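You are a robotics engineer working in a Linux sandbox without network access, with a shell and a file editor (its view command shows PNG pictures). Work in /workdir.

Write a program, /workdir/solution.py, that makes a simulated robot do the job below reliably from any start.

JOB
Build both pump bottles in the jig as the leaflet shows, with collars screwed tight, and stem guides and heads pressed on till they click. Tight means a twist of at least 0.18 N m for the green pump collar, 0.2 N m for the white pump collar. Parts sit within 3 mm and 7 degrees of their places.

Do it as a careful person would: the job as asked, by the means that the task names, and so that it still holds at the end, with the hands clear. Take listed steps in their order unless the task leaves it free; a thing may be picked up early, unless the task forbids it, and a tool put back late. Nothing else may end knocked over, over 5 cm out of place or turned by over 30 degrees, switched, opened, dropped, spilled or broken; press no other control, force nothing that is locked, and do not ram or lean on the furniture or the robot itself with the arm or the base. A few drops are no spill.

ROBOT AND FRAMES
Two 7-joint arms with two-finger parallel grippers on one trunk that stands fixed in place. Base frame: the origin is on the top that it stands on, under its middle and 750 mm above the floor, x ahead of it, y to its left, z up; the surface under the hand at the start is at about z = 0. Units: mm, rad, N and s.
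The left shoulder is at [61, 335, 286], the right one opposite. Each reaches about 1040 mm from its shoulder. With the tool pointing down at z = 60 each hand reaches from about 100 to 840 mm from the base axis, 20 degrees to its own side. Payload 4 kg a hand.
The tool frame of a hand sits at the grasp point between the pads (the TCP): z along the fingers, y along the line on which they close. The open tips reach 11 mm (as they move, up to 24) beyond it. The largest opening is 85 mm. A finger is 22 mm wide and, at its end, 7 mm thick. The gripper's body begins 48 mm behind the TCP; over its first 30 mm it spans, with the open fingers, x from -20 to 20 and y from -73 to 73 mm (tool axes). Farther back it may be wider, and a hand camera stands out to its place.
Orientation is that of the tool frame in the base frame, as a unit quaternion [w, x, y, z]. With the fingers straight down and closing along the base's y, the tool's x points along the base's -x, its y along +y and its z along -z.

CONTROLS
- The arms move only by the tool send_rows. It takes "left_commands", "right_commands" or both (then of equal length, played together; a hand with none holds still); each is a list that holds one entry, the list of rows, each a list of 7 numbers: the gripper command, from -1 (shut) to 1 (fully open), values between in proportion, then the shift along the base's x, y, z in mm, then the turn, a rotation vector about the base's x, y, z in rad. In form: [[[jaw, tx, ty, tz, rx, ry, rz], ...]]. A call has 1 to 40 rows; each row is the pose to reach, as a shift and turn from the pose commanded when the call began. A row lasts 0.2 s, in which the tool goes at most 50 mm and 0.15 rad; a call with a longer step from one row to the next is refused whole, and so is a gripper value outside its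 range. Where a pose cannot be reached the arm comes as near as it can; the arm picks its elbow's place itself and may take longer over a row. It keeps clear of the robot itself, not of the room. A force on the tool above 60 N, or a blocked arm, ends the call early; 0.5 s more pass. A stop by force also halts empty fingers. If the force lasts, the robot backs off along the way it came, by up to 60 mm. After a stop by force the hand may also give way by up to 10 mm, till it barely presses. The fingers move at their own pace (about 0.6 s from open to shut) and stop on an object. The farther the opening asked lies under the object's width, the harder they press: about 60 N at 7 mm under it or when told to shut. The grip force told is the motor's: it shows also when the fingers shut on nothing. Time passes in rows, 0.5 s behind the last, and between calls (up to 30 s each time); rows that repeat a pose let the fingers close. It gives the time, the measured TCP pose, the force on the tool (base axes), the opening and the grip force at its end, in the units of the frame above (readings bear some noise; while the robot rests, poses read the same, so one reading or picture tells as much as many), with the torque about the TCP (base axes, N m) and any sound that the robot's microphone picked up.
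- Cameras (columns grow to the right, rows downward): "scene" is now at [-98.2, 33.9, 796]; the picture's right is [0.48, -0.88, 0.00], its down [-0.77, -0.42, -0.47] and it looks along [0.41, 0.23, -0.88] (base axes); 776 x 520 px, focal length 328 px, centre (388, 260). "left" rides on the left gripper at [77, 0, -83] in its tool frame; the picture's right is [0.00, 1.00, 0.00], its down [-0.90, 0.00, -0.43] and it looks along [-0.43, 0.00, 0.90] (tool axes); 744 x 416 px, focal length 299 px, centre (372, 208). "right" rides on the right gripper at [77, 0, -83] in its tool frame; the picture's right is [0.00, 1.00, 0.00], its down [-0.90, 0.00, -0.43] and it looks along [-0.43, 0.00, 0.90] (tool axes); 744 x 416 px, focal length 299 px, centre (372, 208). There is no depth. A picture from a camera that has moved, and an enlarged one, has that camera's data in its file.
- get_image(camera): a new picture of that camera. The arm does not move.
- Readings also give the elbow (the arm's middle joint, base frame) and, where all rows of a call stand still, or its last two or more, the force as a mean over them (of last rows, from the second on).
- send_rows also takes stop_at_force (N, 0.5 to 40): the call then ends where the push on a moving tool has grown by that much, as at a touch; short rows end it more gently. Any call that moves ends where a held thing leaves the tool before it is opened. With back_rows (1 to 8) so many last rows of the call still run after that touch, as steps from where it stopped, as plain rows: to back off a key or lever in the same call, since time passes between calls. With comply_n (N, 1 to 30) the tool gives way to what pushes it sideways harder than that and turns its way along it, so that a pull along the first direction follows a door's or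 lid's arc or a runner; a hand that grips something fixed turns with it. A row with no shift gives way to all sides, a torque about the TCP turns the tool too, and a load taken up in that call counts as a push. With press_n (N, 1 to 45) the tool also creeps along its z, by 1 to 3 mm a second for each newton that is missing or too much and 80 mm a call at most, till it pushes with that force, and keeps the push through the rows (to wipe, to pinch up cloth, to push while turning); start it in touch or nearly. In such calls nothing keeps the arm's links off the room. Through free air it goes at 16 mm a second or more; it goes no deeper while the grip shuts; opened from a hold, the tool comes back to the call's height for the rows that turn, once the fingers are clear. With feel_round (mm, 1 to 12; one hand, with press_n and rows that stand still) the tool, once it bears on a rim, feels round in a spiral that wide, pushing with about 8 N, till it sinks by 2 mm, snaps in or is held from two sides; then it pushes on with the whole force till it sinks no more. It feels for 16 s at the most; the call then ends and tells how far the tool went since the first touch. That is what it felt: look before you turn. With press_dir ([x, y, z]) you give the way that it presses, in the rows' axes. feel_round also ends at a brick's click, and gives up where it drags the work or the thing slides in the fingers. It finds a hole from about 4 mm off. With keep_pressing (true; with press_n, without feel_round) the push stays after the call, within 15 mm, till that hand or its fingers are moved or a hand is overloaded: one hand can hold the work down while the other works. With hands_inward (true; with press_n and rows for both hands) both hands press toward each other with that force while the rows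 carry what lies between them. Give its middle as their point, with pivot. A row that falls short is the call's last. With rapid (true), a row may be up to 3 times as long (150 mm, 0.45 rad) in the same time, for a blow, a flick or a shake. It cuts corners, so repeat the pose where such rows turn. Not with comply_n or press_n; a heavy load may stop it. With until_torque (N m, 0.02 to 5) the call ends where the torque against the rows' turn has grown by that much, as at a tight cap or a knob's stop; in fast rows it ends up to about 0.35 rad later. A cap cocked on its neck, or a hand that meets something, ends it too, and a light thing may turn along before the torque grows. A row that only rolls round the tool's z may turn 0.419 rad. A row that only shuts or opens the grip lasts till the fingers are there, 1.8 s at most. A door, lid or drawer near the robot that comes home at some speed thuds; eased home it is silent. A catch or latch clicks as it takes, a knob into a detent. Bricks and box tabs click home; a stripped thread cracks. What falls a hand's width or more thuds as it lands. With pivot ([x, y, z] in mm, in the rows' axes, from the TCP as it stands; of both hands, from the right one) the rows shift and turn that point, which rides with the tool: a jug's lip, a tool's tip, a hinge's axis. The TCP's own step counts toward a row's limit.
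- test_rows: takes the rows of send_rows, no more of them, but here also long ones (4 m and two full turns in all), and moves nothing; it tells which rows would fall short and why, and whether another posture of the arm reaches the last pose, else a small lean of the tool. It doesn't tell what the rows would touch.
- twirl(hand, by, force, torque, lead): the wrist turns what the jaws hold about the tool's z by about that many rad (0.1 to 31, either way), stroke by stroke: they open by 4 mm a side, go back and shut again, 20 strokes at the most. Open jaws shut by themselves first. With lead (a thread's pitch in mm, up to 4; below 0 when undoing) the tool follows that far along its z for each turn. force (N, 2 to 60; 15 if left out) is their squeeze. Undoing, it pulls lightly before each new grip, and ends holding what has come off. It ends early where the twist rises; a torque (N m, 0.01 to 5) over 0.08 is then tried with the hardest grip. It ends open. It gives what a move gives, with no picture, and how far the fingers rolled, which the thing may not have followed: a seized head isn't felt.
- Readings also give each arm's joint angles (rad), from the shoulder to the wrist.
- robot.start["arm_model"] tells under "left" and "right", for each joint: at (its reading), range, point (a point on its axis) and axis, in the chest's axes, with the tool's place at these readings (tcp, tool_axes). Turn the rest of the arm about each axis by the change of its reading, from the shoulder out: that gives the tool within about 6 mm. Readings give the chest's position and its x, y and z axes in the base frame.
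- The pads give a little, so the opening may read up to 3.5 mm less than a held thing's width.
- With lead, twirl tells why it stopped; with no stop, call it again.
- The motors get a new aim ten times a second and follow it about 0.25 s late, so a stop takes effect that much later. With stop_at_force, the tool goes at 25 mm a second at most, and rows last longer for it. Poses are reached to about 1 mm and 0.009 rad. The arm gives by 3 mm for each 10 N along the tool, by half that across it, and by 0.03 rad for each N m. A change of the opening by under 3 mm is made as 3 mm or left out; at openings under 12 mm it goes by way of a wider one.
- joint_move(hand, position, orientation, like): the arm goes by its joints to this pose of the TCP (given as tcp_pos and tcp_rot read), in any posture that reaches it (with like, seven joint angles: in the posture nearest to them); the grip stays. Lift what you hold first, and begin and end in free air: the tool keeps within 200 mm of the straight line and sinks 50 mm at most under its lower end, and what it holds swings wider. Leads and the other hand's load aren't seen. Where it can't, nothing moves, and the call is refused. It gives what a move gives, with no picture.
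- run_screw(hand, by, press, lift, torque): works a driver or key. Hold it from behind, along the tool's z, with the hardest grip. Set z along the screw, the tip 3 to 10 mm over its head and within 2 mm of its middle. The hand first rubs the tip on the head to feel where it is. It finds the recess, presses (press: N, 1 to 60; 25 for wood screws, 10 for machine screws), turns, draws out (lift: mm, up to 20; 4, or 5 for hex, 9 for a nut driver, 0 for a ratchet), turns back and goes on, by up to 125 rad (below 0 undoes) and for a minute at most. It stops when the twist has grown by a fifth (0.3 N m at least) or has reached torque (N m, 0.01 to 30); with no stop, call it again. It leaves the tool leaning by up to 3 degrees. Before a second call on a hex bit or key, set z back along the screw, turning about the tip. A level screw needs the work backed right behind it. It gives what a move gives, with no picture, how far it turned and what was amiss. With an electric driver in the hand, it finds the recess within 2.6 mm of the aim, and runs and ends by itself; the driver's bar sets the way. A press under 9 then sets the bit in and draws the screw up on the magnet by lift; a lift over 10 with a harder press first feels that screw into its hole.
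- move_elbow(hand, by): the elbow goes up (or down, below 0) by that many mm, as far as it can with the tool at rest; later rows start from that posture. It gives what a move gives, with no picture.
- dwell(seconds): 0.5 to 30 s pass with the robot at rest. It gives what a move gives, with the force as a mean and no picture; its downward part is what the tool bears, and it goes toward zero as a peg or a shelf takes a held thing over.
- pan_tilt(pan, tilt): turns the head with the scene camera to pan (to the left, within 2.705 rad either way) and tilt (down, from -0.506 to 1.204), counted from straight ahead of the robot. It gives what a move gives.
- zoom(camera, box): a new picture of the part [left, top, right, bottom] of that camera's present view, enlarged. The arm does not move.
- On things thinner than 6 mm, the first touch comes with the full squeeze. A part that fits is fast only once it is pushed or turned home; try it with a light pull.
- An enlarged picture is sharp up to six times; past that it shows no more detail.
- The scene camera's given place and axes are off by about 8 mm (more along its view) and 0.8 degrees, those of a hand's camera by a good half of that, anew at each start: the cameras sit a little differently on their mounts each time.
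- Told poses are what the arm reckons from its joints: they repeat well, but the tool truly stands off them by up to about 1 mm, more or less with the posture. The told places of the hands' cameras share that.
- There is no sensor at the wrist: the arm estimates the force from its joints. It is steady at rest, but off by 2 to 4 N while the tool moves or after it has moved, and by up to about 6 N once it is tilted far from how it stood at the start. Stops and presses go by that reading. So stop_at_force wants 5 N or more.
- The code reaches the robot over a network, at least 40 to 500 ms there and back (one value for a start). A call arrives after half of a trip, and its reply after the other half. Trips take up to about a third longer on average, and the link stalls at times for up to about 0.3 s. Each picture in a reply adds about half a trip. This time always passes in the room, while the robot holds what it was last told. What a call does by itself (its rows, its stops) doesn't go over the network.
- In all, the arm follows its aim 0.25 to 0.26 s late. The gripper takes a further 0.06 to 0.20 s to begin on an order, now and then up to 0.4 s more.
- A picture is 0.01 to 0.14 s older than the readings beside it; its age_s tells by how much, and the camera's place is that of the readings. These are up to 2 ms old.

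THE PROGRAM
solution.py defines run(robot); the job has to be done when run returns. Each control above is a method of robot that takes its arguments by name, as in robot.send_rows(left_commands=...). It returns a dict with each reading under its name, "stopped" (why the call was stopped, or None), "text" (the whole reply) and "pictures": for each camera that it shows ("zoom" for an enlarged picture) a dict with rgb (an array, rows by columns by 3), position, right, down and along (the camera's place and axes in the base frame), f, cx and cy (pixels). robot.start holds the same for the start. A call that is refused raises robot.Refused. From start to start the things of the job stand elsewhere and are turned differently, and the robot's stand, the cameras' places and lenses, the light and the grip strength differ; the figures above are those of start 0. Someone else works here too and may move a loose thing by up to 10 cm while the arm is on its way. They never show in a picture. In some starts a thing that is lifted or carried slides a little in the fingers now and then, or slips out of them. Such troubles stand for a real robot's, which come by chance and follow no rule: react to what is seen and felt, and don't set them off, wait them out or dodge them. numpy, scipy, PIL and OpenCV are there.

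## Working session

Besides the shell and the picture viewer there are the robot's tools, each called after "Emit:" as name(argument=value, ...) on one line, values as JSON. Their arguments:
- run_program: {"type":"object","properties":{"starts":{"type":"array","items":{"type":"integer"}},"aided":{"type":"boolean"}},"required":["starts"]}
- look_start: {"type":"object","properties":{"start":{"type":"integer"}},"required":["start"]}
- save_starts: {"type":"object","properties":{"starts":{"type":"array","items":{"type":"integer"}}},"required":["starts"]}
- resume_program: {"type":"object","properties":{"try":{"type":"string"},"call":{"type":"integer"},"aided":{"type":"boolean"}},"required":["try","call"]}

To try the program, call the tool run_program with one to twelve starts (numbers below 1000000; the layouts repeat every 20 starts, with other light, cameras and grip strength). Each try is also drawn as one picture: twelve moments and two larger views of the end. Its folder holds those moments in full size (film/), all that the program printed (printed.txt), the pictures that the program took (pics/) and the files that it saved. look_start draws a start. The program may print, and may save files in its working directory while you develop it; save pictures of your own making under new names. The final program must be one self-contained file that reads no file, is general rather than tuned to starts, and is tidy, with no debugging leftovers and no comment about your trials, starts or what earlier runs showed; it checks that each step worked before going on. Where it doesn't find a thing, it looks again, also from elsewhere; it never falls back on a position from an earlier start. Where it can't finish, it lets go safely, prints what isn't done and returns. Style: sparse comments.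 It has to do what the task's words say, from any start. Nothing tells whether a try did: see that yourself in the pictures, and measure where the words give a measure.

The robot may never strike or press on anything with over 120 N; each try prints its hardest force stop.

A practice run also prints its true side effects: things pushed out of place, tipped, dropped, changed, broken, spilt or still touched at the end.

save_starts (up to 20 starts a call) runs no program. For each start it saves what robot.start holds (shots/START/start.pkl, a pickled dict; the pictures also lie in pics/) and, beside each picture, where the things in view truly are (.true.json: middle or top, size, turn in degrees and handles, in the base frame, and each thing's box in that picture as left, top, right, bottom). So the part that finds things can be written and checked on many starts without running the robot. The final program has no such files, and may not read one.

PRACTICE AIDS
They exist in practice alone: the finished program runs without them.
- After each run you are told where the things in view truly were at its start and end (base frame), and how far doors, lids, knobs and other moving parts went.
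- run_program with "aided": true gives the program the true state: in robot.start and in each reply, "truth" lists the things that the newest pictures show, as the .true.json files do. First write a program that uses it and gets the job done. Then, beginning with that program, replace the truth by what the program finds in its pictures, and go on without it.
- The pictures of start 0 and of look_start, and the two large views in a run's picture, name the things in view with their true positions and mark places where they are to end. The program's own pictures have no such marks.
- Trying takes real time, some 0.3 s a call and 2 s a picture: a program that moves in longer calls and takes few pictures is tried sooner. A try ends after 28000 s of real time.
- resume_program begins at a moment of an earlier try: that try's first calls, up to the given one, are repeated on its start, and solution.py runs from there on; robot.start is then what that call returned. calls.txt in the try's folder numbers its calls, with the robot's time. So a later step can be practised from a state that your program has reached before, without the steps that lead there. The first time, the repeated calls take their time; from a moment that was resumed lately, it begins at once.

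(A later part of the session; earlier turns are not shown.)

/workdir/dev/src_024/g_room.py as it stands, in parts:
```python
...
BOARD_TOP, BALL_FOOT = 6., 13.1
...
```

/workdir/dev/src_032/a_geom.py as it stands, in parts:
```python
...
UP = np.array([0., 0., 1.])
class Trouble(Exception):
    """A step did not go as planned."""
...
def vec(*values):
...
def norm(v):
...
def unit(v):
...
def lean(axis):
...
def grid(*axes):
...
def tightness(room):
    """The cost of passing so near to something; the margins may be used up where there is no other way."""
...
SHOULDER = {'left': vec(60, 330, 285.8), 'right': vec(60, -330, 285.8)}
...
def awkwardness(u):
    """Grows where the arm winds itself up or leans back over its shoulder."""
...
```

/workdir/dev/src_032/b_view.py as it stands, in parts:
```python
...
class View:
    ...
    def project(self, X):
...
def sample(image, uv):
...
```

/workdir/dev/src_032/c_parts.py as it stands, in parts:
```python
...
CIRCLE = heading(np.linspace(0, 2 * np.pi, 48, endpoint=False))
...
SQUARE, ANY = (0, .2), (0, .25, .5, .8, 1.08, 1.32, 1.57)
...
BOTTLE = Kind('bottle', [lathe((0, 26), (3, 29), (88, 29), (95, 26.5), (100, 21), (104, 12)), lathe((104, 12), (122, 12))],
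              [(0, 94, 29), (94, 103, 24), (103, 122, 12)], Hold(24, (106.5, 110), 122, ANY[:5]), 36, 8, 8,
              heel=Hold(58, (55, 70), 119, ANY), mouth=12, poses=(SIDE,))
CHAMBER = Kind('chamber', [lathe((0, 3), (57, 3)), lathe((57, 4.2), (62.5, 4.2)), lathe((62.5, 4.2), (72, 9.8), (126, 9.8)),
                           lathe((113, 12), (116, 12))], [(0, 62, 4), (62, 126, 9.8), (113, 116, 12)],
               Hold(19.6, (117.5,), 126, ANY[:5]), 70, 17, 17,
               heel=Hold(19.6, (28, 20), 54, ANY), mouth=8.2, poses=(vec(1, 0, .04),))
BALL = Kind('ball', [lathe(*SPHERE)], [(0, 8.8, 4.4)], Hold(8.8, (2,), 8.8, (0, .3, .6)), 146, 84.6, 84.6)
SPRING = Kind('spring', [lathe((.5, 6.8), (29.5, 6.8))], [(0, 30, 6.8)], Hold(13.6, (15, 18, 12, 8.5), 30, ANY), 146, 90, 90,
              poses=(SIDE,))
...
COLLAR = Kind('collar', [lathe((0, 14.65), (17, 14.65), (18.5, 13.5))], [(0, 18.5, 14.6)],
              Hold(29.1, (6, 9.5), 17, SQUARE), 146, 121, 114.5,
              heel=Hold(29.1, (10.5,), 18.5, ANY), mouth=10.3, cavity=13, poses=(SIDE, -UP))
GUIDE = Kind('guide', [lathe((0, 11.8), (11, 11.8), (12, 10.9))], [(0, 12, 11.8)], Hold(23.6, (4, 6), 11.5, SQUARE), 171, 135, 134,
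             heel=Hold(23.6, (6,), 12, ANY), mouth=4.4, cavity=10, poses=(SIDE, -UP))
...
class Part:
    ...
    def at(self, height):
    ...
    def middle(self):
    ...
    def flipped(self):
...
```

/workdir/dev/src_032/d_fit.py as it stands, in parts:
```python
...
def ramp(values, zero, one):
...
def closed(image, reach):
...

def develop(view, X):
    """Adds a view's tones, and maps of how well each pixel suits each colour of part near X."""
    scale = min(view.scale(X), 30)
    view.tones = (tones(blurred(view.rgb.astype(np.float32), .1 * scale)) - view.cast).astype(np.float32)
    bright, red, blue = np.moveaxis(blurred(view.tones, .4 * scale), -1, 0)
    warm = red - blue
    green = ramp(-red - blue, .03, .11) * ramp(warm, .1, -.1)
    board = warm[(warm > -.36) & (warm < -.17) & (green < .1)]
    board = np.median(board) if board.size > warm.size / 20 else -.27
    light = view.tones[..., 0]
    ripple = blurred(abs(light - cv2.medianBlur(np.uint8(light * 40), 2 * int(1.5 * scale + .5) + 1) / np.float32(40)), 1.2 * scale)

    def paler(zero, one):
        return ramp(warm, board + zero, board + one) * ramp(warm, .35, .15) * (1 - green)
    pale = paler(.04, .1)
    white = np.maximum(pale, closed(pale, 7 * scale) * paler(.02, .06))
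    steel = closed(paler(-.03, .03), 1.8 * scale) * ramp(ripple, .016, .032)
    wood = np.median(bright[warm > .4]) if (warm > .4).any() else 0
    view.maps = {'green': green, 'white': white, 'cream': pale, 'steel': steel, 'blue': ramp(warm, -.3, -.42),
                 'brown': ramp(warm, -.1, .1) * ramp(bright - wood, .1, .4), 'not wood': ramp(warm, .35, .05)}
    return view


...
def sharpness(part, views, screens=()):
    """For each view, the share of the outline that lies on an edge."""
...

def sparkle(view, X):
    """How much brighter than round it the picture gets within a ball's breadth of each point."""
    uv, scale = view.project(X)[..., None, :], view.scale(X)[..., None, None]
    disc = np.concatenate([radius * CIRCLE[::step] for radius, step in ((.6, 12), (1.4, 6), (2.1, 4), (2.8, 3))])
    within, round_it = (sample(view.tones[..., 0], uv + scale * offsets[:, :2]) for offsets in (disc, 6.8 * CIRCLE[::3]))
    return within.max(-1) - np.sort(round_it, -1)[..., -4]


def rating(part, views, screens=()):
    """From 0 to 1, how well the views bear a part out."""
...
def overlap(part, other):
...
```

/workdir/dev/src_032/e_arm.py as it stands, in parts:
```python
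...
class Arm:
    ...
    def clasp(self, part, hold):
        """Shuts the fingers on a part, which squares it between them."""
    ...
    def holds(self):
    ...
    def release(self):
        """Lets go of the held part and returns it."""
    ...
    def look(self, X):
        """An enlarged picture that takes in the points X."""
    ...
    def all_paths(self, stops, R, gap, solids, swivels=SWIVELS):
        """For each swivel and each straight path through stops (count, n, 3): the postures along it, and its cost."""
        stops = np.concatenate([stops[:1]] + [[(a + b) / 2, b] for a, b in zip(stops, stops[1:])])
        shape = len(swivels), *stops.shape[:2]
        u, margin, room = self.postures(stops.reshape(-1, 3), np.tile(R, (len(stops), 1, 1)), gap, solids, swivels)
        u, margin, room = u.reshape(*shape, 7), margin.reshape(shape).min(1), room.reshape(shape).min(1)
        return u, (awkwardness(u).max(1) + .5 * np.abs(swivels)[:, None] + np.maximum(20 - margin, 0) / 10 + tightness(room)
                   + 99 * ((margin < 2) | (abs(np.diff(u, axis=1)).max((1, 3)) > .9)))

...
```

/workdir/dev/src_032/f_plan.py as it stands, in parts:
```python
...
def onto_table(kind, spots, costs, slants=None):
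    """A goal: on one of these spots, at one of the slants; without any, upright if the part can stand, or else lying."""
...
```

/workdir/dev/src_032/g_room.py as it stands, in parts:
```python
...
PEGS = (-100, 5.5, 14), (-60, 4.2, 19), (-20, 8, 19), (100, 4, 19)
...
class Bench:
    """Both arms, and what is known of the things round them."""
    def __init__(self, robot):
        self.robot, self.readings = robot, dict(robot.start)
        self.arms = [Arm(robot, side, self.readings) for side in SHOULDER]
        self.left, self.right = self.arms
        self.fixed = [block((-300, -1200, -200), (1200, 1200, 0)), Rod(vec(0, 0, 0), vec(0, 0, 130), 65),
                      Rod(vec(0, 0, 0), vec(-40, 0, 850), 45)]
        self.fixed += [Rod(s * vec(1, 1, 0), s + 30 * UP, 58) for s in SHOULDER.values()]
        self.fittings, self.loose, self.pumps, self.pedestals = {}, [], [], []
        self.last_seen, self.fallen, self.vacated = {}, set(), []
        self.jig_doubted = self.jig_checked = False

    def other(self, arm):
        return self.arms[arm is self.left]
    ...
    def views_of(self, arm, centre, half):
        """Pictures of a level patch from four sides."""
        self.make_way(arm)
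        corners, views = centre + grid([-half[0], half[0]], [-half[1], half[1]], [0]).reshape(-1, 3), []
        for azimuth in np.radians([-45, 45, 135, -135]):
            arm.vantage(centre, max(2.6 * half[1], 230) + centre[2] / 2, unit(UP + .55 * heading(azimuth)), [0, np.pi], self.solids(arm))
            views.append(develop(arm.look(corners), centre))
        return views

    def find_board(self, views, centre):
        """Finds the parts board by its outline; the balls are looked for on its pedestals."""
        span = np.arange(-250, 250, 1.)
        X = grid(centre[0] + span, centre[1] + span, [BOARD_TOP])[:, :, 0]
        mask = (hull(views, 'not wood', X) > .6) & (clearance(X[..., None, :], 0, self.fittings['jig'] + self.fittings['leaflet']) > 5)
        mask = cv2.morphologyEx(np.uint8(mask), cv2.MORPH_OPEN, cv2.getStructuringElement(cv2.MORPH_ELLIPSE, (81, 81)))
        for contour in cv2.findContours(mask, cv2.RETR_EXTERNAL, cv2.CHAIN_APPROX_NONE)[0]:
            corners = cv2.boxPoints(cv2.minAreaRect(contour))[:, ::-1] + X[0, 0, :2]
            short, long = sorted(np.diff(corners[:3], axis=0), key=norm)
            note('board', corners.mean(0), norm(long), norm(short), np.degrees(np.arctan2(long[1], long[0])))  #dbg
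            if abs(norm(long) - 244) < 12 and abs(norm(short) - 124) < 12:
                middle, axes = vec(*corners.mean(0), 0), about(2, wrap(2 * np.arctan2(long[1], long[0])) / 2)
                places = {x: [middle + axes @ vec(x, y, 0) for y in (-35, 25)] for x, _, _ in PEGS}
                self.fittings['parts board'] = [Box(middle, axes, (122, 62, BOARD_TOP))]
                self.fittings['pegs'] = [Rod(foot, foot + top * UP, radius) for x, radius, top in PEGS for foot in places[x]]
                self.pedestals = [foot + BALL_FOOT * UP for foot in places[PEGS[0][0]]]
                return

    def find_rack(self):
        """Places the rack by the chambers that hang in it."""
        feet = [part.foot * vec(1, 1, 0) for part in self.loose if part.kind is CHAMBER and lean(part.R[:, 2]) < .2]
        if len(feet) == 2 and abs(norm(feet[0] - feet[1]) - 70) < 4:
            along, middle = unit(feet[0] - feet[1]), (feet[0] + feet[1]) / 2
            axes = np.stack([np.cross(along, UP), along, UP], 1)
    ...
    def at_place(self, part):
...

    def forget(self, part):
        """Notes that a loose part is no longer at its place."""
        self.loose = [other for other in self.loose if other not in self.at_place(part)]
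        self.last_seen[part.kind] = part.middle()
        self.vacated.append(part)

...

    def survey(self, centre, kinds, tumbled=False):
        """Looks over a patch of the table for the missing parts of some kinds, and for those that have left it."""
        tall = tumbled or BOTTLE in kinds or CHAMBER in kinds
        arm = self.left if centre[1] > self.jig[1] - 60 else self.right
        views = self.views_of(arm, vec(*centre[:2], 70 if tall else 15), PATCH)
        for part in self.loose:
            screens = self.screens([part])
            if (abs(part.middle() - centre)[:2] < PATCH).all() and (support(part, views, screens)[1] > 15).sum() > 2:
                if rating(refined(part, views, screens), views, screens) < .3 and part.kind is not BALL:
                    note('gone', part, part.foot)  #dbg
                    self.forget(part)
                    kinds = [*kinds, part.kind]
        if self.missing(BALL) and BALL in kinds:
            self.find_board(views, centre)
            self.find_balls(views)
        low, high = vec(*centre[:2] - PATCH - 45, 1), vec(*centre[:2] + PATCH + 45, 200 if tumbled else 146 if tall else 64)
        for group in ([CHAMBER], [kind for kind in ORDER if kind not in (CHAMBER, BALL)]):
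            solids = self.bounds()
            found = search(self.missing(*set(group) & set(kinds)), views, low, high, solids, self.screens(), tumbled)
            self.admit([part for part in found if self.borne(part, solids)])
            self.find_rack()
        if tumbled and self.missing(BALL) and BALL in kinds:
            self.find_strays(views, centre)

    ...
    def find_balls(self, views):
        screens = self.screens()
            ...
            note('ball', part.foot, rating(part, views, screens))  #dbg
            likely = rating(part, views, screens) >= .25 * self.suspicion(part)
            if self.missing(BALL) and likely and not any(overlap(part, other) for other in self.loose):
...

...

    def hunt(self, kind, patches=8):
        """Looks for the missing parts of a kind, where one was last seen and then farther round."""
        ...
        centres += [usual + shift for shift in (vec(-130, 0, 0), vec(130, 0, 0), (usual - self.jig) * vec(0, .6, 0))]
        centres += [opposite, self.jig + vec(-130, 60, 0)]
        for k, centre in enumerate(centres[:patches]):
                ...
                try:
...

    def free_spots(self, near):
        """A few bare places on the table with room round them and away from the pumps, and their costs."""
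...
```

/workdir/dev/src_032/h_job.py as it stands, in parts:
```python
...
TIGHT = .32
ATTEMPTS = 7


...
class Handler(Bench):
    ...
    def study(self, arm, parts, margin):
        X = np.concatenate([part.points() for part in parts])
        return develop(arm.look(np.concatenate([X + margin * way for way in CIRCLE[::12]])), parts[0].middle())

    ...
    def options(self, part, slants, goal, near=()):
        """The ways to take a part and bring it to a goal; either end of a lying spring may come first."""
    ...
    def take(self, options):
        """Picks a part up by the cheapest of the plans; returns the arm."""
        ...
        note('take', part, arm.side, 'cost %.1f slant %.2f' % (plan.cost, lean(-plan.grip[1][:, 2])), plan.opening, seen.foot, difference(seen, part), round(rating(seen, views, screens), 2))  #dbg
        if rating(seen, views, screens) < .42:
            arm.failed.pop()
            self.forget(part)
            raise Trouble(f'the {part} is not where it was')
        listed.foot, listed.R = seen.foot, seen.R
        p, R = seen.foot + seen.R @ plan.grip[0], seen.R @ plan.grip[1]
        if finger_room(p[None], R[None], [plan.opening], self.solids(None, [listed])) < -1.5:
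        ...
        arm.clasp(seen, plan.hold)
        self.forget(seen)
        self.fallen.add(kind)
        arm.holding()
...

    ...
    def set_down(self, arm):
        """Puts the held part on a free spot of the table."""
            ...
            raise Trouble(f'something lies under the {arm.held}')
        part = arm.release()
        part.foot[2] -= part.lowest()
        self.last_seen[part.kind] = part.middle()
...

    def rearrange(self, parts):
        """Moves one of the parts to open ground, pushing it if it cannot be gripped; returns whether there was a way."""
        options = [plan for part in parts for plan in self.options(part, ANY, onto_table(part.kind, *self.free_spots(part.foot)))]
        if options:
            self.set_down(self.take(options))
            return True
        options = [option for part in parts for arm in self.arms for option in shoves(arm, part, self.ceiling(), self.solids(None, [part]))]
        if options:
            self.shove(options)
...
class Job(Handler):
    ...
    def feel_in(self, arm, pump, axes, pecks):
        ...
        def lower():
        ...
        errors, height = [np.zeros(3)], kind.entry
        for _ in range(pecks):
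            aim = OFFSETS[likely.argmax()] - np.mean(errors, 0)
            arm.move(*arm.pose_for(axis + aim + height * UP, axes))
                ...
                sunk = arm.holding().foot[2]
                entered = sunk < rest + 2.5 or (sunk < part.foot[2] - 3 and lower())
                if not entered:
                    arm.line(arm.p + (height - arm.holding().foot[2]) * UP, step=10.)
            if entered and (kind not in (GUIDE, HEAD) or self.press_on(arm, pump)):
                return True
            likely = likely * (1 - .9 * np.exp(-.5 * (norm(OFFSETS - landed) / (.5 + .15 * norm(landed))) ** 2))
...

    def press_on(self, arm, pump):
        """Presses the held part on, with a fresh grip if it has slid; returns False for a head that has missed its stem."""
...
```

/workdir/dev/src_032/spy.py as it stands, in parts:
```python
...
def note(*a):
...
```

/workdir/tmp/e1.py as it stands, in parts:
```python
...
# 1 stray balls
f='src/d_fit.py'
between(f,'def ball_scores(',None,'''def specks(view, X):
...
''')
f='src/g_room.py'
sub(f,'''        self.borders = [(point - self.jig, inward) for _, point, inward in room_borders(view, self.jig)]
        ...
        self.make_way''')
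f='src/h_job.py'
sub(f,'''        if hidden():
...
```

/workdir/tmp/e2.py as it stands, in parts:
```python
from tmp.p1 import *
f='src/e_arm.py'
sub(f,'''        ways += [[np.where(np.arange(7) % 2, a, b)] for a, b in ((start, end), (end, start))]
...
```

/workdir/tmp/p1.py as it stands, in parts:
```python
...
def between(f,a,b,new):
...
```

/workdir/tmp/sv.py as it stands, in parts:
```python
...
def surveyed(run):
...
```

```bash
cd /workdir; for f in tmp/w2.py tmp/k4.py tmp/k7.py tmp/sv.py; do echo "#### $f"; cat $f; done; grep -n "refused" runs/032_start265/out.txt | head -5; grep -n -B3 -A10 "refused" runs/030_start312/out.txt | cut -c1-220 | head -50
```

```text
#### tmp/w2.py
from tmp.rp import *
import warnings; warnings.simplefilter('ignore')
D={**pickle.load(open('tmp/w1_0.pkl','rb')),**pickle.load(open('tmp/w1_1.pkl','rb'))}
def rng(a): return '%5.2f %5.2f %5.2f'%tuple(np.nanpercentile(a,[0,50,100])) if np.isfinite(a).any() else ' '*17
print('run  castL castR | survey board | close board (geom) | heuristic | white p50 | white p15 | piston p50 | chamber p50 | min rating')
for k in sorted(D):
    l,r,rows=D[k]; A=np.array([x[4:] for x in rows],float); n=np.array([x[2][:5] for x in rows]); rate=np.array([x[3] or 1 for x in rows])
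    print(k[-3:],'%.2f %.2f'%(l[1]-l[2],r[1]-r[2]),'|','%.2f'%np.nanmedian(A[n=='surve',2]),'|',rng(A[(n!='surve')&(n!='chamb'),2]),'|',rng(A[:,0]),'|',rng(A[n=='white',5]),'|',rng(A[n=='pisto',5])[:11],'|',rng(A[n=='chamb',5])[:11],'| %.2f'%rate.min())
#### tmp/k4.py
from tmp.rp import *
r=Replay('032_start271')
Z=[z for z in r.zooms() if z<698][-2:]
p=Part(COLLAR,'white',vec(417.8,250.9,0))
ims=[]
Z2=[z for z in r.zooms() if z>698][:4]
for z in Z+Z2:
    v=develop(r.view(z),p.middle())
    ims+=[v.rgb,np.uint8(np.repeat(v.maps['white'][...,None],3,2)*255)]
    print(z,support(p,[v]),sharpness(p,[v]),v.cast, v.side)
montage(ims,4,400)
#### tmp/k7.py
from tmp.rp import *
R=pickle.load(open('tmp/k6_0.pkl','rb'))+pickle.load(open('tmp/k6_1.pkl','rb'))
for kind in ('collar','guide'):
    U=[r for r in R if r[3]==kind and not r[4]]
    print(kind,len(U))
    for r in sorted(U,key=lambda r:np.mean([x[3] for x in r[5]]))[:5]+[r for r in R if r[3]==kind and r[4]]: print('  ',*r[:5],np.array(r[5]).ravel())
#### tmp/sv.py
# python3 -m tmp.sv RUN... : survey of recorded views against truth
from tmp.rp import *
import tmp.rp as m
from tmp.sim import Dry
m.note=lambda *a:None
def surveyed(run):
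    r=Replay(run); z=r.zooms(); r.view(z[0]); s=int(run.split('start')[1])
    d=Dry(s%20); d.start=r.start; d.s=dict(r.start); j=Bench(d); j.find_jig(); j.set_jig(r.sockets)
    j.pumps=[Pump(g,t,k) for (g,t),k in zip(COLOURS,j.sockets)]
    fits=[int(x) for x in re.findall(r'\[(\d+) \d+s\] fit',open(r.dir+'/out.txt').read())]
    Z=[[i for i in z if i>=f][:4] for f in fits] if '/023_' not in r.dir else [z[4:8],z[12:16]]
    j.views_of=lambda arm,c,h:[develop(r.view(i),c) for i in Z[arm is j.left]]
    j.survey(j.jig+SMALL_PARTS,ORDER[2:]); j.survey(j.jig+TALL_PARTS,ORDER[:2])
    return r,j
def centre(f): return f.at(f.kind.height/2)+(12.5*f.R[:,0] if f.kind is HEAD else 0)
if __name__=='__main__':
  for run in sys.argv[1:]:
    t=time.time(); r,j=surveyed(run); out=[]; s=int(run.split('start')[1])
    first={}
    for l in r.all[:40]:
        if not isinstance(l[2],str):
            for x in l[2].get('truth') or []: first[x['name'],tuple(x['centre'])]=x
    for p in true_parts(first.values()):
        c=[f for f in j.loose if str(f)==str(p)]
        if not c: out.append(f'MISSING {p}'); continue
        f=min(c,key=lambda f:norm(centre(f)-p.t['centre'])); d=centre(f)-p.t['centre']; a=np.degrees(lean(f.R[:,2]))
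        if norm(d[:2])>2.2 or abs(d[2])>.9 or abs(min(a,180-a)-min(p.t['tilt'],180-p.t['tilt']))>1 or 0<f.score<.6: out.append(f"{f} {norm(d[:2]):.1f},{d[2]:.1f} {a:.0f}/{p.t['tilt']} {f.score:.2f}")
    print(run,len(j.loose),f'{time.time()-t:.0f}s',' | '.join(out),flush=True)
    pickle.dump(dict(loose=[(p.kind.name,p.colour,p.foot,p.R,p.bare) for p in j.loose],fit={k:[(type(x).__name__,x.__dict__) for x in v] for k,v in j.fittings.items()},sockets=j.sockets),open(f'tmp/scene{s}.pkl','wb'))
36:[65 242s] refused it found no way there; nothing moved
37:[67 248s] refused it found no way there; nothing moved
38:[68 248s] refused it found no way there; nothing moved
39:[70 252s] refused it found no way there; nothing moved
40:[71 252s] refused it found no way there; nothing moved
119-[385 872s]    twist [0.19 0.44] 0.19
120-[388 877s]    stroke 0.14 10.93 [-1.44  1.05 -0.24] 29.2 27.8 [ 0.1  2.1 -1.1] True
121-[390 881s]    twist [0.35 0.38] 0.35
122:[394 885s] refused it found no way there; nothing moved
123-[403 907s] take white collar right cost 0.9 slant 0.00 42.1 [309.26  62.06   6.02] [ 0.28  0.14  0.01  0.   -0.    0.  ] 0.86
124-[406 913s]    gap 28.8 45.8 [ 0.11  0.14 20.53]
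125-[410 919s]    in hand False [0. 0. 0.] 0.81 [ 0.21  0.05 -0.43 -0.   -0.   -0.  ]
126-[410 919s]    sight [-0.4  0.9  0. ] 0.79 [177.92 203.38] [99]
127-[413 928s]    felt [0. 0.] [ 0.02 -0.28] 121.3 [-2.  -0.2  5.7]
128-[419 935s]    check white collar [ 0.31 -0.46  0.8  -0.    0.01  0.  ] 0.83
129-[419 935s] screw plan 4.5 left [-0.21 -0.77  0.61] [-1.43  0.53  0.    2.07  0.32  1.43  0.21] [-0.    0.2   0.98] [ 0.99  0.99  1.08  0.99 -0.78  1.73  0.25] 0.98
130-[424 960s]    hold 56.0 27.6 [1.5 1.9 3.2]
131:[426 961s] refused it found no way there; nothing moved
132:[428 967s] refused it found no way there; nothing moved
133:[429 967s] refused it found no way there; nothing moved
134:[431 971s] refused it found no way there; nothing moved
135:[432 971s] refused it found no way there; nothing moved
136:[434 975s] refused it found no way there; nothing moved
137-the right arm finds no free way
138-[434 975s] TROUBLE 
139-[439 986s] screw plan 4.2 left [ 0.78 -0.14  0.61] [-0.07  0.62 -0.51  1.97 -0.07  1.47 -0.42] [-0. -0.  1.] [ 1.35  0.64  0.    1.29 -0.    1.21  1.16] 0.98
140-[443 1008s]    hold 55.3 25.8 [ 3.   0.5 -1.1]
141-[447 1016s]    sight [-1.4  0.2  0. ] 0.81 [176.52 203.58] [149]
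142-[451 1024s]    stroke 0.98 0.98 [ 0.08  0.32 -0.13] 29.2 21.9 [-1.  -1.4  7.4] False
143-[457 1035s]    stroke 0.98 1.96 [ 0.08  0.22 -5.61] 29.2 21.8 [ 0.1 -1.7  9.4] False
144-[463 1046s]    stroke 0.98 2.93 [ 0.08  0.12 -6.09] 29.2 17.2 [0.5 1.  6.5] False
145-[469 1056s]    stroke 0.98 3.91 [-0.12  0.52 -5.07] 28.8 17.6 [0.7 1.7 4.4] False
146-[474 1065s]    stroke 0.18 4.09 [ 0.38 -0.28 -4.85] 28.4 17.7 [-2.6  2.9  1.1] True
```

```bash
cd /workdir; cat tmp/k6.py; python3 -m tmp.k7; grep -n -A40 "DROP.*collar" runs/032_start267/out.txt | cut -c1-200 | head -70
```

```text
from tmp.rp import *
import tmp.rp as m
m.note=lambda *a:None
def meas(part,v):
    k=part.kind; top=part.at(k.height)
    def ring(r): return sample(v.tones,v.project(top+r*CIRCLE@part.R.T))
    def step(r,d=.6): return norm((ring(r+d)-ring(r-d))*vec(1,3,3))
    off=np.degrees(np.arccos(unit(v.eye-top)@part.R[:,2]))
    return off,np.median(step(k.mouth)),np.median(step(k.cavity-.2,.5)),np.mean(step(k.mouth)>step(k.cavity-.2,.5))
rows=[]
for d in sorted(glob.glob('runs/03[012]_*'))[int(sys.argv[1])::2]:
    r=Replay(d); txt=open(d+'/out.txt').read()
    for x in re.finditer(r'\[(\d+) \d+s\] take (\w+) (collar|guide) \w+ cost \S+ slant (\S+) \S+ \[(.*?)\] \[.*\] (\S+)',txt):
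        k=KINDS[x[3]]; foot=vec(*map(float,x[5].split())); slant=float(x[4])
        if 1.2<slant<2.2 or float(x[6])<.45 or (slant<1 and min(abs(foot[2]-vec(0,6)))>.3): continue
        flipped=slant>2 or ('267' in d and int(x[1])>600)
        if slant>2: foot=foot-k.height*UP
        p=Part(k,x[2],foot); V=[develop(r.view(z),p.middle()) for z in [z for z in r.zooms() if z<int(x[1])][-2:]]
        p=refined(p,V,())
        rows.append((d[-3:],x[1],x[2],x[3],flipped,[meas(p,v) for v in V]))
pickle.dump(rows,open('tmp/k6_%s.pkl'%sys.argv[1],'wb'))
collar 48
   308 43 green collar False [11.62  0.14  0.11  0.56 46.24  0.44  0.11  0.67]
   257 41 white collar False [ 7.29  0.62  0.06  0.62 32.48  0.29  0.05  0.73]
   308 282 green collar False [ 1.22  2.46  0.05  1.   27.39  1.09  0.05  1.  ]
   308 401 white collar False [ 1.35  2.85  0.02  1.   27.04  1.42  0.02  1.  ]
   312 260 green collar False [ 0.95  2.24  0.04  1.   27.85  1.86  0.03  1.  ]
   267 680 white collar True [ 7.39  0.1   0.61  0.19 41.65  0.05  0.53  0.08]
   267 829 white collar True [ 5.64  0.32  0.66  0.48 17.8   0.08  0.69  0.06]
guide 39
   308 501 green guide False [ 1.21  2.23  0.07  1.   26.43  2.12  0.05  1.  ]
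   308 523 white guide False [ 1.27  2.16  0.03  1.   26.89  1.39  0.02  1.  ]
   312 519 green guide False [ 7.67  2.3   0.07  1.   13.73  2.3   0.05  1.  ]
   312 542 white guide False [ 1.17  2.97  0.02  1.   27.04  2.28  0.01  1.  ]
   314 437 green guide False [ 2.07  1.72  0.07  1.   24.57  1.13  0.06  1.  ]
   243 537 white guide True [ 1.15  0.69  0.48  0.94 25.93  0.08  0.36  0.29]
   251 617 white guide True [ 2.34  2.46  0.43  1.   25.83  0.08  0.31  0.33]
   261 833 white guide True [ 1.13  2.59  0.73  1.   25.72  0.08  0.26  0.33]
165:[509 1002s] DROP white collar [273.3  144.58 186.02] [ 0. -0.  1.]
166-[510 1003s]    TEXT send_rows ['heard: thud']
167-the white collar is not between the fingers
168-[510 1003s] TROUBLE 
169-[521 1026s] found white collar [223.75 135.53  14.7 ] [-0.09  1.   -0.  ] 0.74
170-[527 1070s] take white collar right cost 7.5 slant 1.82 42.1 [223.84 136.22  14.72] [-0.09  0.67  0.01 -0.    0.    0.02] 0.71
171-[530 1076s]    gap 28.4 51.4 [-11.51  -0.04  21.13]
172-[532 1080s] hand over white collar right 1.2 [349.97 -33.01 347.41] [-0.28  0.73 -0.63] [-0.19 -0.84 -0.51] [ 3.58  0.96 30.45]
173-[538 1094s]    gap 28.8 51.8 [ 0.62 -0.12 21.76]
174-[538 1094s]    forces [-0.6 -1.8 -1.5] [-0.7  2.9  0.4] 28.4
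175-[543 1104s]    in hand True [ 0.    0.   -0.12] 0.72 [ 0.27  0.04 -1.09  0.   -0.14 -0.  ]
176-[543 1104s]    sight [0.3 0.6 0. ] 0.79 [226.83 202.07] [108]
177-[546 1109s]    felt [0. 0.] [ 0.22 -0.44] 144.2 [-0.3  0.8  2.1]
178-[547 1112s]    wobbled [ -0.68  -0.21 140.66] [0.3 1.1 1.3]
179-[551 1119s]    felt [-0.61  0.47] [0.54 0.68] 142.0 [ 0.7  1.3 -0.1]
180-[552 1122s]    wobbled [  0.46   0.27 132.36] [-0.8  0.2  6.1]
181-[556 1127s]    felt [-0.96  0.33] [-0.59  0.7 ] 140.8 [0.3 0.5 1.1]
182-[557 1130s]    wobbled [ -0.96   0.38 132.26] [0.1 1.  7.2]
183-[561 1135s]    felt [-1.19 -0.29] [-1.38 -0.33] 140.7 [-0.2  0.4  1.5]
184-[562 1138s]    wobbled [ -0.97  -0.08 132.16] [-0.3  2.1  5.9]
185-[566 1143s]    felt [ 0.69 -0.27] [ 0.12 -0.47] 143.7 [-1.1  0.1  1.1]
186-[567 1146s]    wobbled [  0.32  -0.41 143.46] [-0.9  1.6  7.1]
187-[570 1149s]    felt [ 1.08 -0.23] [0.94 0.28] 143.7 [-0.3  0.7  1. ]
188-[571 1152s]    wobbled [  1.13   0.32 143.46] [0.  1.4 6.8]
189-[574 1156s]    felt [ 1.13 -0.81] [ 0.72 -1.47] 144.0 [0.4 1.4 0.7]
190-[575 1158s]    wobbled [  1.12  -1.21 143.76] [-1.8  0.1  6.4]
191-[579 1162s]    in hand False [ 0.    0.   -0.03] 0.75 [-0.03  0.    0.02  0.   -0.   -0.  ]
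192-[579 1162s]    sight [ 0.9 -0.1  0. ] 0.77 [227.73 201.97] [109]
193-[582 1166s]    felt [0. 0.] [ 0.17 -0.42] 143.6 [0.1 1.  2. ]
194-[583 1169s]    wobbled [ -0.12  -0.14 143.45] [0.4 1.3 7.2]
195-[586 1174s]    felt [-0.58  0.46] [-0.93  0.68] 132.3 [-0.2  0.3  1. ]
196-[587 1177s]    wobbled [ -0.95   0.5  132.05] [-0.5  1.7  7.4]
197-[590 1180s]    felt [0.56 0.32] [0.68 0.4 ] 132.1 [-0.5  0.9  1.8]
198-[591 1183s]    wobbled [  0.15   0.45 131.75] [-0.9  0.5  7.3]
199-[594 1187s]    felt [-0.49  0.03] [-0.16 -0.2 ] 132.2 [0.7 0.6 0.7]
200-[595 1189s]    wobbled [  0.08  -0.2  132.05] [-0.8 -0.3  6.5]
201-[598 1193s]    felt [ 1.2  -0.43] [ 1.59 -0.02] 132.5 [ 0.4 -0.2  0. ]
202-[599 1195s]    wobbled [  1.42  -0.15 131.85] [-0.6  1.1  6.8]
203-[602 1199s]    felt [-1.11 -0.26] [-0.9  -0.21] 132.1 [0.8 0.7 1.5]
204-[603 1202s]    wobbled [ -1.03  -0.16 131.85] [1.1 1.4 7.4]
205-[606 1205s]    felt [ 0.63 -1.02] [ 0.49 -0.77] 132.0 [0.4 0.4 1.5]
```

```bash
cd /workdir; cat > tmp/e33.py <<'EOF'
from tmp.p1 import *
D,G,H,E='src/d_fit.py','src/g_room.py','src/h_job.py','src/e_arm.py'
# colour reference
sub(D,'''def develop(view, X):
    """Adds a view's tones, and maps of how well each pixel suits each colour of part near X."""''',
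'''def develop(view, X, usual):
    """Adds a view's tones, and maps of how well each pixel suits each colour of part near X; usual is the board's warmth."""''')
sub(D,'''    board = warm[(warm > -.36) & (warm < -.17) & (green < .1)]
    board = np.median(board) if board.size > warm.size / 20 else -.27
''','''    board = warm[(warm > usual - .09) & (warm < -.17) & (green < .1)]
    board = min(np.median(board) if board.size > warm.size / 20 else usual, -.24)
''')
between(D,'    def paler(zero, one):','    wood = ','''    def paler(than, by):
        return ramp(warm, than, than + by) * ramp(warm, .35, .15) * (1 - green)
    coolest = min(board, usual + .03)
    white = paler(coolest + .04, .06)
    white = np.maximum(white, closed(white, 7 * scale) * paler(coolest + .02, .04))
    steel = closed(paler(board - .03, .06), 1.8 * scale) * ramp(ripple, .016, .032)
''')
sub(D,''''cream': pale, 'steel': steel, 'blue': ramp(warm, -.3, -.42),
                 'brown': ramp(warm, -.1, .1) * ramp(bright - wood, .1, .4), 'not wood': ramp(warm, .35, .05)}''',
''''cream': paler(board + .04, .06), 'steel': steel,
                 'blue': ramp(warm - usual, -.02, -.14), 'brown': ramp(warm, -.1, .1) * ramp(bright - wood, .1, .4),
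                 'not wood': ramp(warm, .35, .05)}''')
sub(G,"views.append(develop(arm.look(corners), centre))","views.append(develop(arm.look(corners), centre, self.warmth))")
sub(H,"return develop(arm.look(np.concatenate([X + margin * way for way in CIRCLE[::12]])), parts[0].middle())",
 "view = arm.look(np.concatenate([X + margin * way for way in CIRCLE[::12]]))\n        return develop(view, parts[0].middle(), self.warmth)")
sub(G,"        self.jig_doubted = self.jig_checked = False\n","        self.jig_doubted = self.jig_checked = False\n        self.warmth = -.27\n")
sub(G,'''"""Finds the parts board by its outline; the balls are looked for on its pedestals."""''','''"""Finds the parts board by its outline; its pedestals bear the balls, and colours are judged against it."""''')
sub(G,'''                self.pedestals = [foot + BALL_FOOT * UP for foot in places[PEGS[0][0]]]
''','''                self.pedestals = [foot + BALL_FOOT * UP for foot in places[PEGS[0][0]]]
                top = middle + grid(np.arange(-112, 113, 4), np.arange(-52, 53, 4), [BOARD_TOP]).reshape(-1, 3) @ axes.T
                warm = [sample(view.tones, view.project(top)) @ vec(0, 1, -1) for view in views]
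                self.warmth = np.percentile(warm, 35)
                note('warmth', round(self.warmth, 3))  #dbg
                for view in views:
                    develop(view, centre, self.warmth)
''')
# board first, so that the check of known parts uses the same maps
# suspicion
between(G,'    def forget(self, part):','    def survey(','''    def forget(self, part, taken=False):
        """Notes that a loose part is no longer at its place."""
        self.loose = [other for other in self.loose if other not in self.at_place(part)]
        self.last_seen[part.kind] = part.middle()
        self.vanished += [part] * (not taken)

    def suspicion(self, part):
        """How often such a part has been found gone from this place."""
        return sum(other.kind is part.kind and norm(other.middle() - part.middle()) < 8 for other in self.vanished)

''')
sub(G,'self.vacated','self.vanished')
sub(G,"likely = rating(part, views, screens) >= .25 * self.suspicion(part)","likely = rating(part, views, screens) >= .25 * (self.suspicion(part) + (BALL in self.last_seen))")
sub(G,"centres += [opposite, self.jig + vec(-130, 60, 0)]","centres += [opposite, self.jig + vec(-130, 60, 0), vec(140, -130, 0)]")
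sub(G,"def hunt(self, kind, patches=8):","def hunt(self, kind, patches=None):")
# take
sub(H,'''        if rating(seen, views, screens) < .42:
            arm.failed.pop()
            self.forget(part)
            raise Trouble(f'the {part} is not where it was')
        listed.foot, listed.R = seen.foot, seen.R
''','''        plain = max(rating(seen, views, screens), (kind is not SPRING) * sharpness(seen, views, screens).mean() - .35)
        if plain < (.2 if self.suspicion(part) else .42):
            arm.failed.pop()
            self.forget(part)
            raise Trouble(f'the {part} is not where it was')
        wrong_way = kind in self.fallen and kind in (COLLAR, GUIDE) and upside_down(seen, views[-1])
        listed.foot, listed.R = (seen.flipped().foot, seen.flipped().R) if wrong_way else (seen.foot, seen.R)
        if wrong_way:
            raise Trouble(f'the {part} stands on its other end')
''')
sub(H,"        self.forget(seen)\n","        self.forget(seen, arm.holds())\n")
sub(H,"        self.forget(part)\n        self.last_seen[part.kind] += arm.p - p","        self.forget(part, True)\n        self.last_seen[part.kind] += arm.p - p")
sub(D,'def sparkle(view, X):','''def upside_down(part, view):
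    """Whether a standing collar or guide, seen at a slant, shows the opening that belongs to its other end."""
    kind, upright = part.kind, part.R[2, 2] > 0
    centre = part.at(kind.height * upright)

    def step(radius):
        within, without = (sample(view.tones, view.project(centre + r * CIRCLE)) for r in (radius - .55, radius + .55))
        return norm((without - within) * vec(1, 3, 3))
    narrow = np.mean(step(kind.mouth) > step(kind.cavity - .2))
    telling = abs(part.R[2, 2]) > .98 and .26 < lean(unit(view.eye - centre)) < 1
    note('   opening', upright, round(narrow, 2), telling)  #dbg
    return telling and (narrow < .4 if upright else narrow > .65)


def sparkle(view, X):''')
# shoulders
sub(E,'''        return u, (awkwardness(u).max(1) + .5 * np.abs(swivels)[:, None] + np.maximum(20 - margin, 0) / 10 + tightness(room)
''','''        cramped = sum(np.maximum(125 - norm(stops[0, :, :2] - shoulder[:2]), 0) for shoulder in SHOULDER.values()) / 5
        return u, (awkwardness(u).max(1) + .5 * np.abs(swivels)[:, None] + np.maximum(20 - margin, 0) / 10 + tightness(room) + cramped
''')
EOF
python3 -m tmp.e33; grep -n "develop(" tmp/*.py | cut -c1-60 | awk -F: '{print $1}' | sort -u | tr '\n' ' '; cat tmp/sim.py | head -80; cat tmp/dry.py
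```

```text
tmp/b1.py tmp/b11.py tmp/b2.py tmp/b3.py tmp/b5.py tmp/c1.py tmp/det.py tmp/det2.py tmp/e33.py tmp/h1.py tmp/k4.py tmp/k6.py tmp/shape.py tmp/sv.py tmp/t2.py tmp/t3.py tmp/t8.py tmp/ts.py tmp/w1.py """kinematic dry run of dev/s1 on the saved starts (no pictures)"""
from tmp.rp import *
import tmp.rp as m
class Dry:
    class Refused(Exception): pass
    def __init__(s,i):
        s.start=pickle.load(open(f'shots/{i}/start.pkl','rb')); s.log=[]; s.t=0; s.n=0; s.s=dict(s.start)
    def joint_move(s,hand,position,orientation,like):
        u=vec(*like)*JOINT_SIGNS[hand]; s.t+=1+2*abs(vec(*like)-s.s[hand+'_joint angles']).max(); s.n+=1
        r={hand+'_tcp_pos':position,hand+'_tcp_rot':orientation,hand+'_joint angles':like,hand+'_elbow':forward(hand,u)[2],'stopped':None}; s.s.update(r); return r
if __name__=='__main__':
  m.note=lambda *a:None
  for i in range(20):
    r=Dry(i); b=Bench(r); b.find_jig(); o=[]
    try:
      for arm,c,d in ((b.right,vec(50,-195,15),290),(b.left,vec(50,185,80),330)):
        b.make_way(arm); roll=np.pi/2 if arm is b.left else -np.pi/2
        for way,shift in ((1,-115),(1,55),(-1,55),(-1,-115)):
            arm.vantage(b.jig+vec(0,shift,32),235,UP,[way*roll],b.solids(arm)); C=arm.R@arm.mount; o.append('%d/%d'%(np.degrees(np.arctan2(C[1,0],C[0,0])),np.degrees(lean(-C[:,2]))))
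        o.append('|')
        for az in np.radians([-45,45,135,-135]):
            arm.vantage(b.jig+c,d,unit(UP+.55*heading(az)),[0,np.pi],b.solids(arm)); e=arm.p+arm.R@CAMERA_PLACE-b.jig-c; o.append('(%d,%d)'%tuple(e[:2]))
    except Trouble as e: o.append(str(e))
    print(i,r.n,int(r.t),' '.join(o))
from tmp.rp import *
import tmp.rp as m
from tmp.sim import Dry
def cached(s):
    c=pickle.load(open(f'tmp/scene{s}.pkl','rb')); j=Job(Dry(s%20)); j.set_jig(c['sockets'])
    def mk(t,d):
        o=object.__new__(getattr(m,t)); o.__dict__.update(d); return o
    j.fittings={k:[mk(*x) for x in v] for k,v in c['fit'].items()}
    j.loose=[Part(KINDS[k],*a) for k,*a in c['loose']]
    j.pumps=[Pump(g,t,k) for (g,t),k in zip(COLOURS,j.sockets)]
    return j
class DJ(Job):
    def take(j,options):
        plan=min(options,key=lambda p:p.cost); a=plan.arm; j.make_way(a); j.go(a,*plan.start); j.forget(plan.part)
        a.held=plan.part.carried(np.zeros(3),np.eye(3)); a.held.foot,a.held.R=-plan.grip[1].T@plan.grip[0],plan.grip[1].T; a.hold=plan.hold; a.readings[a.side+'_finger_gap']=plan.hold.width
        j.o.append(f"{plan.part.kind.name[:2]}{a.side[0].upper()} {plan.cost:.1f} s{lean(-plan.grip[1][:,2]):.1f}"+('n' if plan.opening<plan.hold.width+10 else '')+' HEEL'*(plan.hold is plan.part.kind.heel)); return a
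    def set_down(j,a):
        w=j.bring(a,[onto_table(a.held.kind,*j.free_spots(a.p))]); j.loose.append(Part(a.held.kind,a.held.colour,w.foot,w.axes)); a.held=None; j.o[-1]+=f' ASIDE{w.foot[:2].round()}'
    def hand_over(j,giver,pump):
        taker,kind=j.other(giver),giver.held.kind; j.make_way(giver); t=time.time()
        options=list(handovers(giver,taker,into_pump(kind,pump.axis,j.spout_axes),j.ceiling(),j.solids(),j.solids(None,pump.parts.values())))
        if not options: raise Trouble('no handover')
        cost,offer,start,grip=min(options,key=lambda o:o[0]); j.o[-1]+=f' PASS {cost:.1f} s{lean(-grip[1][:,2]):.1f} ang{np.arccos(offer[1][:,2]@start[1][:,2]):.1f} n{len(options)} {time.time()-t:.0f}s'
        j.go(giver,*offer); taker.readings[taker.side+'_finger_gap']=kind.width+13; j.go(taker,*start); j.last=(offer,start,grip)
        taker.held=Part(kind,giver.held.colour,-grip[1].T@grip[0],grip[1].T); taker.hold=kind.hold; giver.held=None
        giver.p=giver.p-APART*giver.R[:,2]
        for a,p,R in ((giver,giver.p,giver.R),(taker,start[0]+APART*start[1][:,2],start[1])):
            a.jump(p,R,inverse(a.side,p[None],R[None],0.)[0][0])
        return taker
    def shove(j,options):
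        cost,a,part,start,p=min(options,key=lambda o:o[0]); j.make_way(a); j.go(a,*start); part.foot=part.foot+(SHOVE-5)*start[1][:,1]; j.o.append(f'SHOVE{a.side[0]} {cost:.1f} {start[1][:,1:].T.ravel()}')
    def put_in(j,a,pump):
        k=a.held.kind; j.bring(a,[into_pump(k,pump.axis,j.spout_axes)],pump.parts.values()); a.held=None; pump.parts[k]=pump.fitted(k,j.spout_axes)
        if k in (BALL,SPRING):
            try: a.vantage(vec(*pump.axis,MOUTH),190,UP,ALL_ROUND,j.solids(a),[0])
            except Trouble: j.o[-1]+=' NOBORE'
if __name__=='__main__':
  for s in map(int,sys.argv[1:]):
    m.note=lambda *a:None
    j=cached(s); j.__class__=DJ; j.o=[]; t=time.time()
    try:
        j.tidy(); j.o.append('tidied %d'%(time.time()-t))
        for kind in ORDER:
            for pump in j.pumps:
                a=j.fetch(kind,pump); j.put_in(j.hand_over(a,pump) if a.hold is kind.heel else a,pump)
    except (Trouble,Hopeless) as e: j.o.append('!!'+str(e))
    print(s,' | '.join(j.o),round(time.time()-t),flush=True)
```

```bash
cd /workdir; cat > tmp/e34.py <<'EOF'
from tmp.p1 import *
D,G,H,E='src/d_fit.py','src/g_room.py','src/h_job.py','src/e_arm.py'
sub(H,"        for _ in range(pecks):\n","        for peck in range(pecks):\n")
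sub(H,'''and lower())
                if not entered:
''','''and lower())
                if not entered and kind is CHAMBER and sunk < (60 if peck >= PATIENCE else 50):
                    entered = self.let_drop(arm)
                if not entered:
''')
sub(H,"ATTEMPTS = 7\n","ATTEMPTS, PATIENCE = 7, 2\n")
sub(H,'''    def press_on(self, arm, pump):''','''    def let_drop(self, arm):
        """Lets go of a chamber that has caught in the neck, and takes it again unless it falls home; returns whether it did."""
        part = arm.release()
        if part.foot[2] > CHAMBER.seat + 12:
            arm.clasp(part, CHAMBER.hold)
        if not arm.holds():
            arm.held = None
        note('   let drop', part.foot, not arm.held)  #dbg
        return not arm.held

    def press_on(self, arm, pump):''')
sub(H,'''        arm.release()
        self.last_seen[kind], part''','''        if arm.held:
            arm.release()
        self.last_seen[kind], part''')
sub(H,'''        options = [plan for part in parts for plan in self.options(part, ANY, onto_table(part.kind, *self.free_spots(part.foot)))]
        if options:
            self.set_down(self.take(options))
            return True
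''','''        options = [plan for part in parts for plan in self.options(part, ANY, onto_table(part.kind, *self.free_spots(part.foot)))]
        if self.promising(options):
            self.set_down(self.take(options))
            return True
''')
sub(H,'''    def rearrange(self, parts):''','''    def promising(self, options):
        """Whether there is a plan to try; a tight one is not tried again and again."""
        return any(plan.cost < 12 or self.attempt % 3 < 2 for plan in options)

    def rearrange(self, parts):''')
sub(H,'''            if options:
                return self.take(options)
            if not self.rearrange(parts):
                break
''','''            if self.promising(options) or not self.rearrange(parts):
                if options:
                    return self.take(options)
                break
''')
EOF
python3 -m tmp.e34
sed -i 's/develop(r.view(i),c)/develop(r.view(i),c,j.warmth)/' tmp/sv.py
sed -i 's/j.forget(plan.part)/j.forget(plan.part,True)/' tmp/dry.py
cat tmp/b11.py; cat tmp/dry2.py
cat > tmp/sv2.py <<'EOF'
# survey of recorded runs: warmth, scores of true parts, best false candidates
from tmp.sv import *
import tmp.sv as S
for run in sys.argv[1:]:
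    m.note=lambda *a:None
    allf=[]
    orig=Bench.admit
    def admit(s,found): allf.extend(found); orig(s,found)
    Bench.admit=admit
    r,j=surveyed(run); Bench.admit=orig
    false={}
    for f in allf:
        if not any(overlap(f,o) or overlap(o,f) for o in j.loose): false[str(f)]=max(false.get(str(f),0),f.score)
    low=sorted((round(p.score,2),str(p)) for p in j.loose if p.kind is not BALL and (p.score<.65 or p.kind is BOTTLE))
    print(run[-3:],len(j.loose),'%.2f'%j.warmth,' '.join(f'{n} {s}' for s,n in low),'| false',{k:round(float(v),2) for k,v in false.items() if v>.2},flush=True)
EOF
export OMP_NUM_THREADS=1 OPENBLAS_NUM_THREADS=1
(timeout 560 python3 -m tmp.sv2 032_start{260,261,262,263,264,265} 030_start{305,306,308,309,312,313} > tmp/o1.txt 2>&1 & timeout 560 python3 -m tmp.sv2 032_start{266,267,268,269,270,271} 030_start{314,315,316,317,318,319} > tmp/o2.txt 2>&1; wait); cat tmp/o1.txt tmp/o2.txt
```

```text
from tmp.b7 import *
import tmp.rp as m
from tmp.sim import Dry
for run in sys.argv[1:]:
    for r,i,Z,C in surveys(run):
        m.note=lambda *a:None
        V=[r.view(z) for z in Z]; s=int(run[-3:])
        c=np.mean([v.on_plane(vec(v.width/2,v.height/2),70) for v in V],0); V=[develop(v,c) for v in V]
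        d=Dry(s%20); d.start=r.start; d.s=dict(r.start); j=Bench(d); j.find_jig(); j.set_jig(r.sockets)
        j.pumps=[Pump(g,t,k) for (g,t),k in zip(COLOURS,j.sockets)]
        for p in j.pumps:
            for k in ORDER[:2]: p.parts[k]=p.fitted(k,np.eye(3))
        txt=open(r.dir+'/out.txt').read()
        f=[int(x) for x in re.findall(r'\[(\d+) \d+s\] fit',txt)][0]
        V0=[develop(r.view(z),j.jig+SMALL_PARTS) for z in [z for z in r.zooms() if z>=f][:4]]; j.find_board(V0,j.jig+SMALL_PARTS)
        for x in re.finditer(r'\[(\d+) \d+s\] found (?:(\w+) )?(\w+) \[(.*?)\] \[(.*?)\]',txt):
            k=KINDS[x[3]]
            if int(x[1])<60 and ORDER.index(k)>2: j.loose.append(Part(k,x[2] or j.pumps[0].model(k).colour,vec(*map(float,x[4].split())),swing(UP,unit(vec(*map(float,x[5].split()))))))
        j.admit=lambda found:print(run[-3:],i,' '.join('%.2f%s'%(p.score,'T%.0f'%min(norm(p.middle()-b) for b in B) if any(norm(p.middle()-b)<12 for b in B) else p.foot.round().astype(int) if p.score>.4 else '') for p in found[:3]),'true',[b.round().astype(int).tolist() for b in np.unique(np.round(B),axis=0) if abs(b[2]-17)>1] if B else '',flush=True)
        B=[b for z in Z for b in balls(r,z) if b[2]<40]
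        j.find_strays(V,c)
from tmp.dry import *
rng=np.random.default_rng(int(sys.argv[1]))
m.note=lambda *a:None
for s in map(int,sys.argv[2:]):
  for kind,pi in [(k,i) for k in (HEAD,COLLAR,GUIDE,PISTON,CHAMBER,BOTTLE) for i in range(len(k.poses))]:
    j=cached(s); j.__class__=DJ; j.o=[]; t=time.time(); pump=j.pumps[rng.integers(2)]
    step=ORDER.index(kind)
    for p in j.pumps: p.parts.update({k:p.fitted(k,j.spout_axes) for k in ORDER[:step]})
    j.loose=[p for p in j.loose if ORDER.index(p.kind)>step]
    while 1:
        R=about(2,rng.uniform(0,7))@swing(unit(kind.poses[pi]),UP); part=Part(kind,pump.model(kind).colour,j.jig+vec(rng.uniform(-100,200),rng.uniform(-320,-60),0),R)
        part.foot[2]-=part.lowest()
        if clearance(part.points()+UP,0,j.solids())>.5: break
    j.loose.append(part); j.hunt=lambda *a:None
    try:
        a=j.fetch(kind,pump); j.put_in(j.hand_over(a,pump) if a.hold is kind.heel else a,pump)
    except (Trouble,Hopeless) as e: j.o.append('!!'+str(e))
    print(s,kind.name,pi,pump.glass,part.foot[:2].round(),' | '.join(j.o),round(time.time()-t),flush=True)
260 16 -0.28 blue bottle 0.84 brown bottle 0.84 | false {'piston': 0.24, 'white collar': 0.28}
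261 15 -0.32 brown bottle 0.88 | false {'piston': 0.31, 'white collar': 0.22, 'blue bottle': 0.44}
262 16 -0.29 blue bottle 0.75 brown bottle 0.83 | false {'piston': 0.38, 'white guide': 0.31}
263 16 -0.29 brown bottle 0.75 blue bottle 0.89 | false {'piston': 0.24, 'green collar': 0.23, 'white collar': 0.2}
264 16 -0.29 blue bottle 0.71 brown bottle 0.79 | false {'piston': 0.33, 'chamber': 0.21}
265 16 -0.28 blue bottle 0.74 brown bottle 0.85 | false {'piston': 0.24, 'green guide': 0.26}
305 16 -0.28 blue bottle 0.74 brown bottle 0.87 | false {}
306 16 -0.29 blue bottle 0.77 brown bottle 0.83 | false {'piston': 0.36, 'chamber': 0.24}
308 16 -0.29 blue bottle 0.69 brown bottle 0.82 | false {'piston': 0.25, 'green guide': 0.25, 'white guide': 0.23}
309 16 -0.28 blue bottle 0.8 brown bottle 0.85 | false {'piston': 0.42, 'chamber': 0.23}
312 16 -0.29 blue bottle 0.51 brown bottle 0.82 | false {'piston': 0.35, 'green guide': 0.28}
313 16 -0.29 blue bottle 0.51 brown bottle 0.84 | false {'spring': 0.33, 'piston': 0.28, 'white collar': 0.4, 'white guide': 0.28, 'white head': 0.22}
266 15 -0.33 brown bottle 0.86 | false {'piston': 0.29, 'chamber': 0.45, 'blue bottle': 0.45}
267 16 -0.28 blue bottle 0.71 brown bottle 0.81 | false {'piston': 0.24, 'white collar': 0.3, 'white guide': 0.31}
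268 16 -0.29 blue bottle 0.75 brown bottle 0.81 | false {'piston': 0.27, 'white guide': 0.27, 'chamber': 0.28}
269 16 -0.29 blue bottle 0.83 brown bottle 0.83 | false {'spring': 0.34, 'piston': 0.36, 'white collar': 0.26}
270 16 -0.28 blue bottle 0.47 brown bottle 0.76 | false {'piston': 0.3}
271 16 -0.38 blue bottle 0.7 brown bottle 0.9 | false {'piston': 0.34, 'chamber': 0.23}
314 16 -0.30 brown bottle 0.71 blue bottle 0.87 | false {'white guide': 0.45}
315 16 -0.29 spring 0.58 blue bottle 0.65 brown bottle 0.85 | false {'piston': 0.41, 'white guide': 0.24, 'chamber': 0.36}
316 16 -0.29 blue bottle 0.74 brown bottle 0.78 | false {'white collar': 0.26, 'chamber': 0.39}
317 16 -0.29 blue bottle 0.61 brown bottle 0.78 | false {'piston': 0.23, 'chamber': 0.23}
318 16 -0.30 blue bottle 0.46 brown bottle 0.8 | false {}
319 16 -0.28 blue bottle 0.61 brown bottle 0.75 | false {'piston': 0.47, 'white collar': 0.42, 'chamber': 0.23}
```

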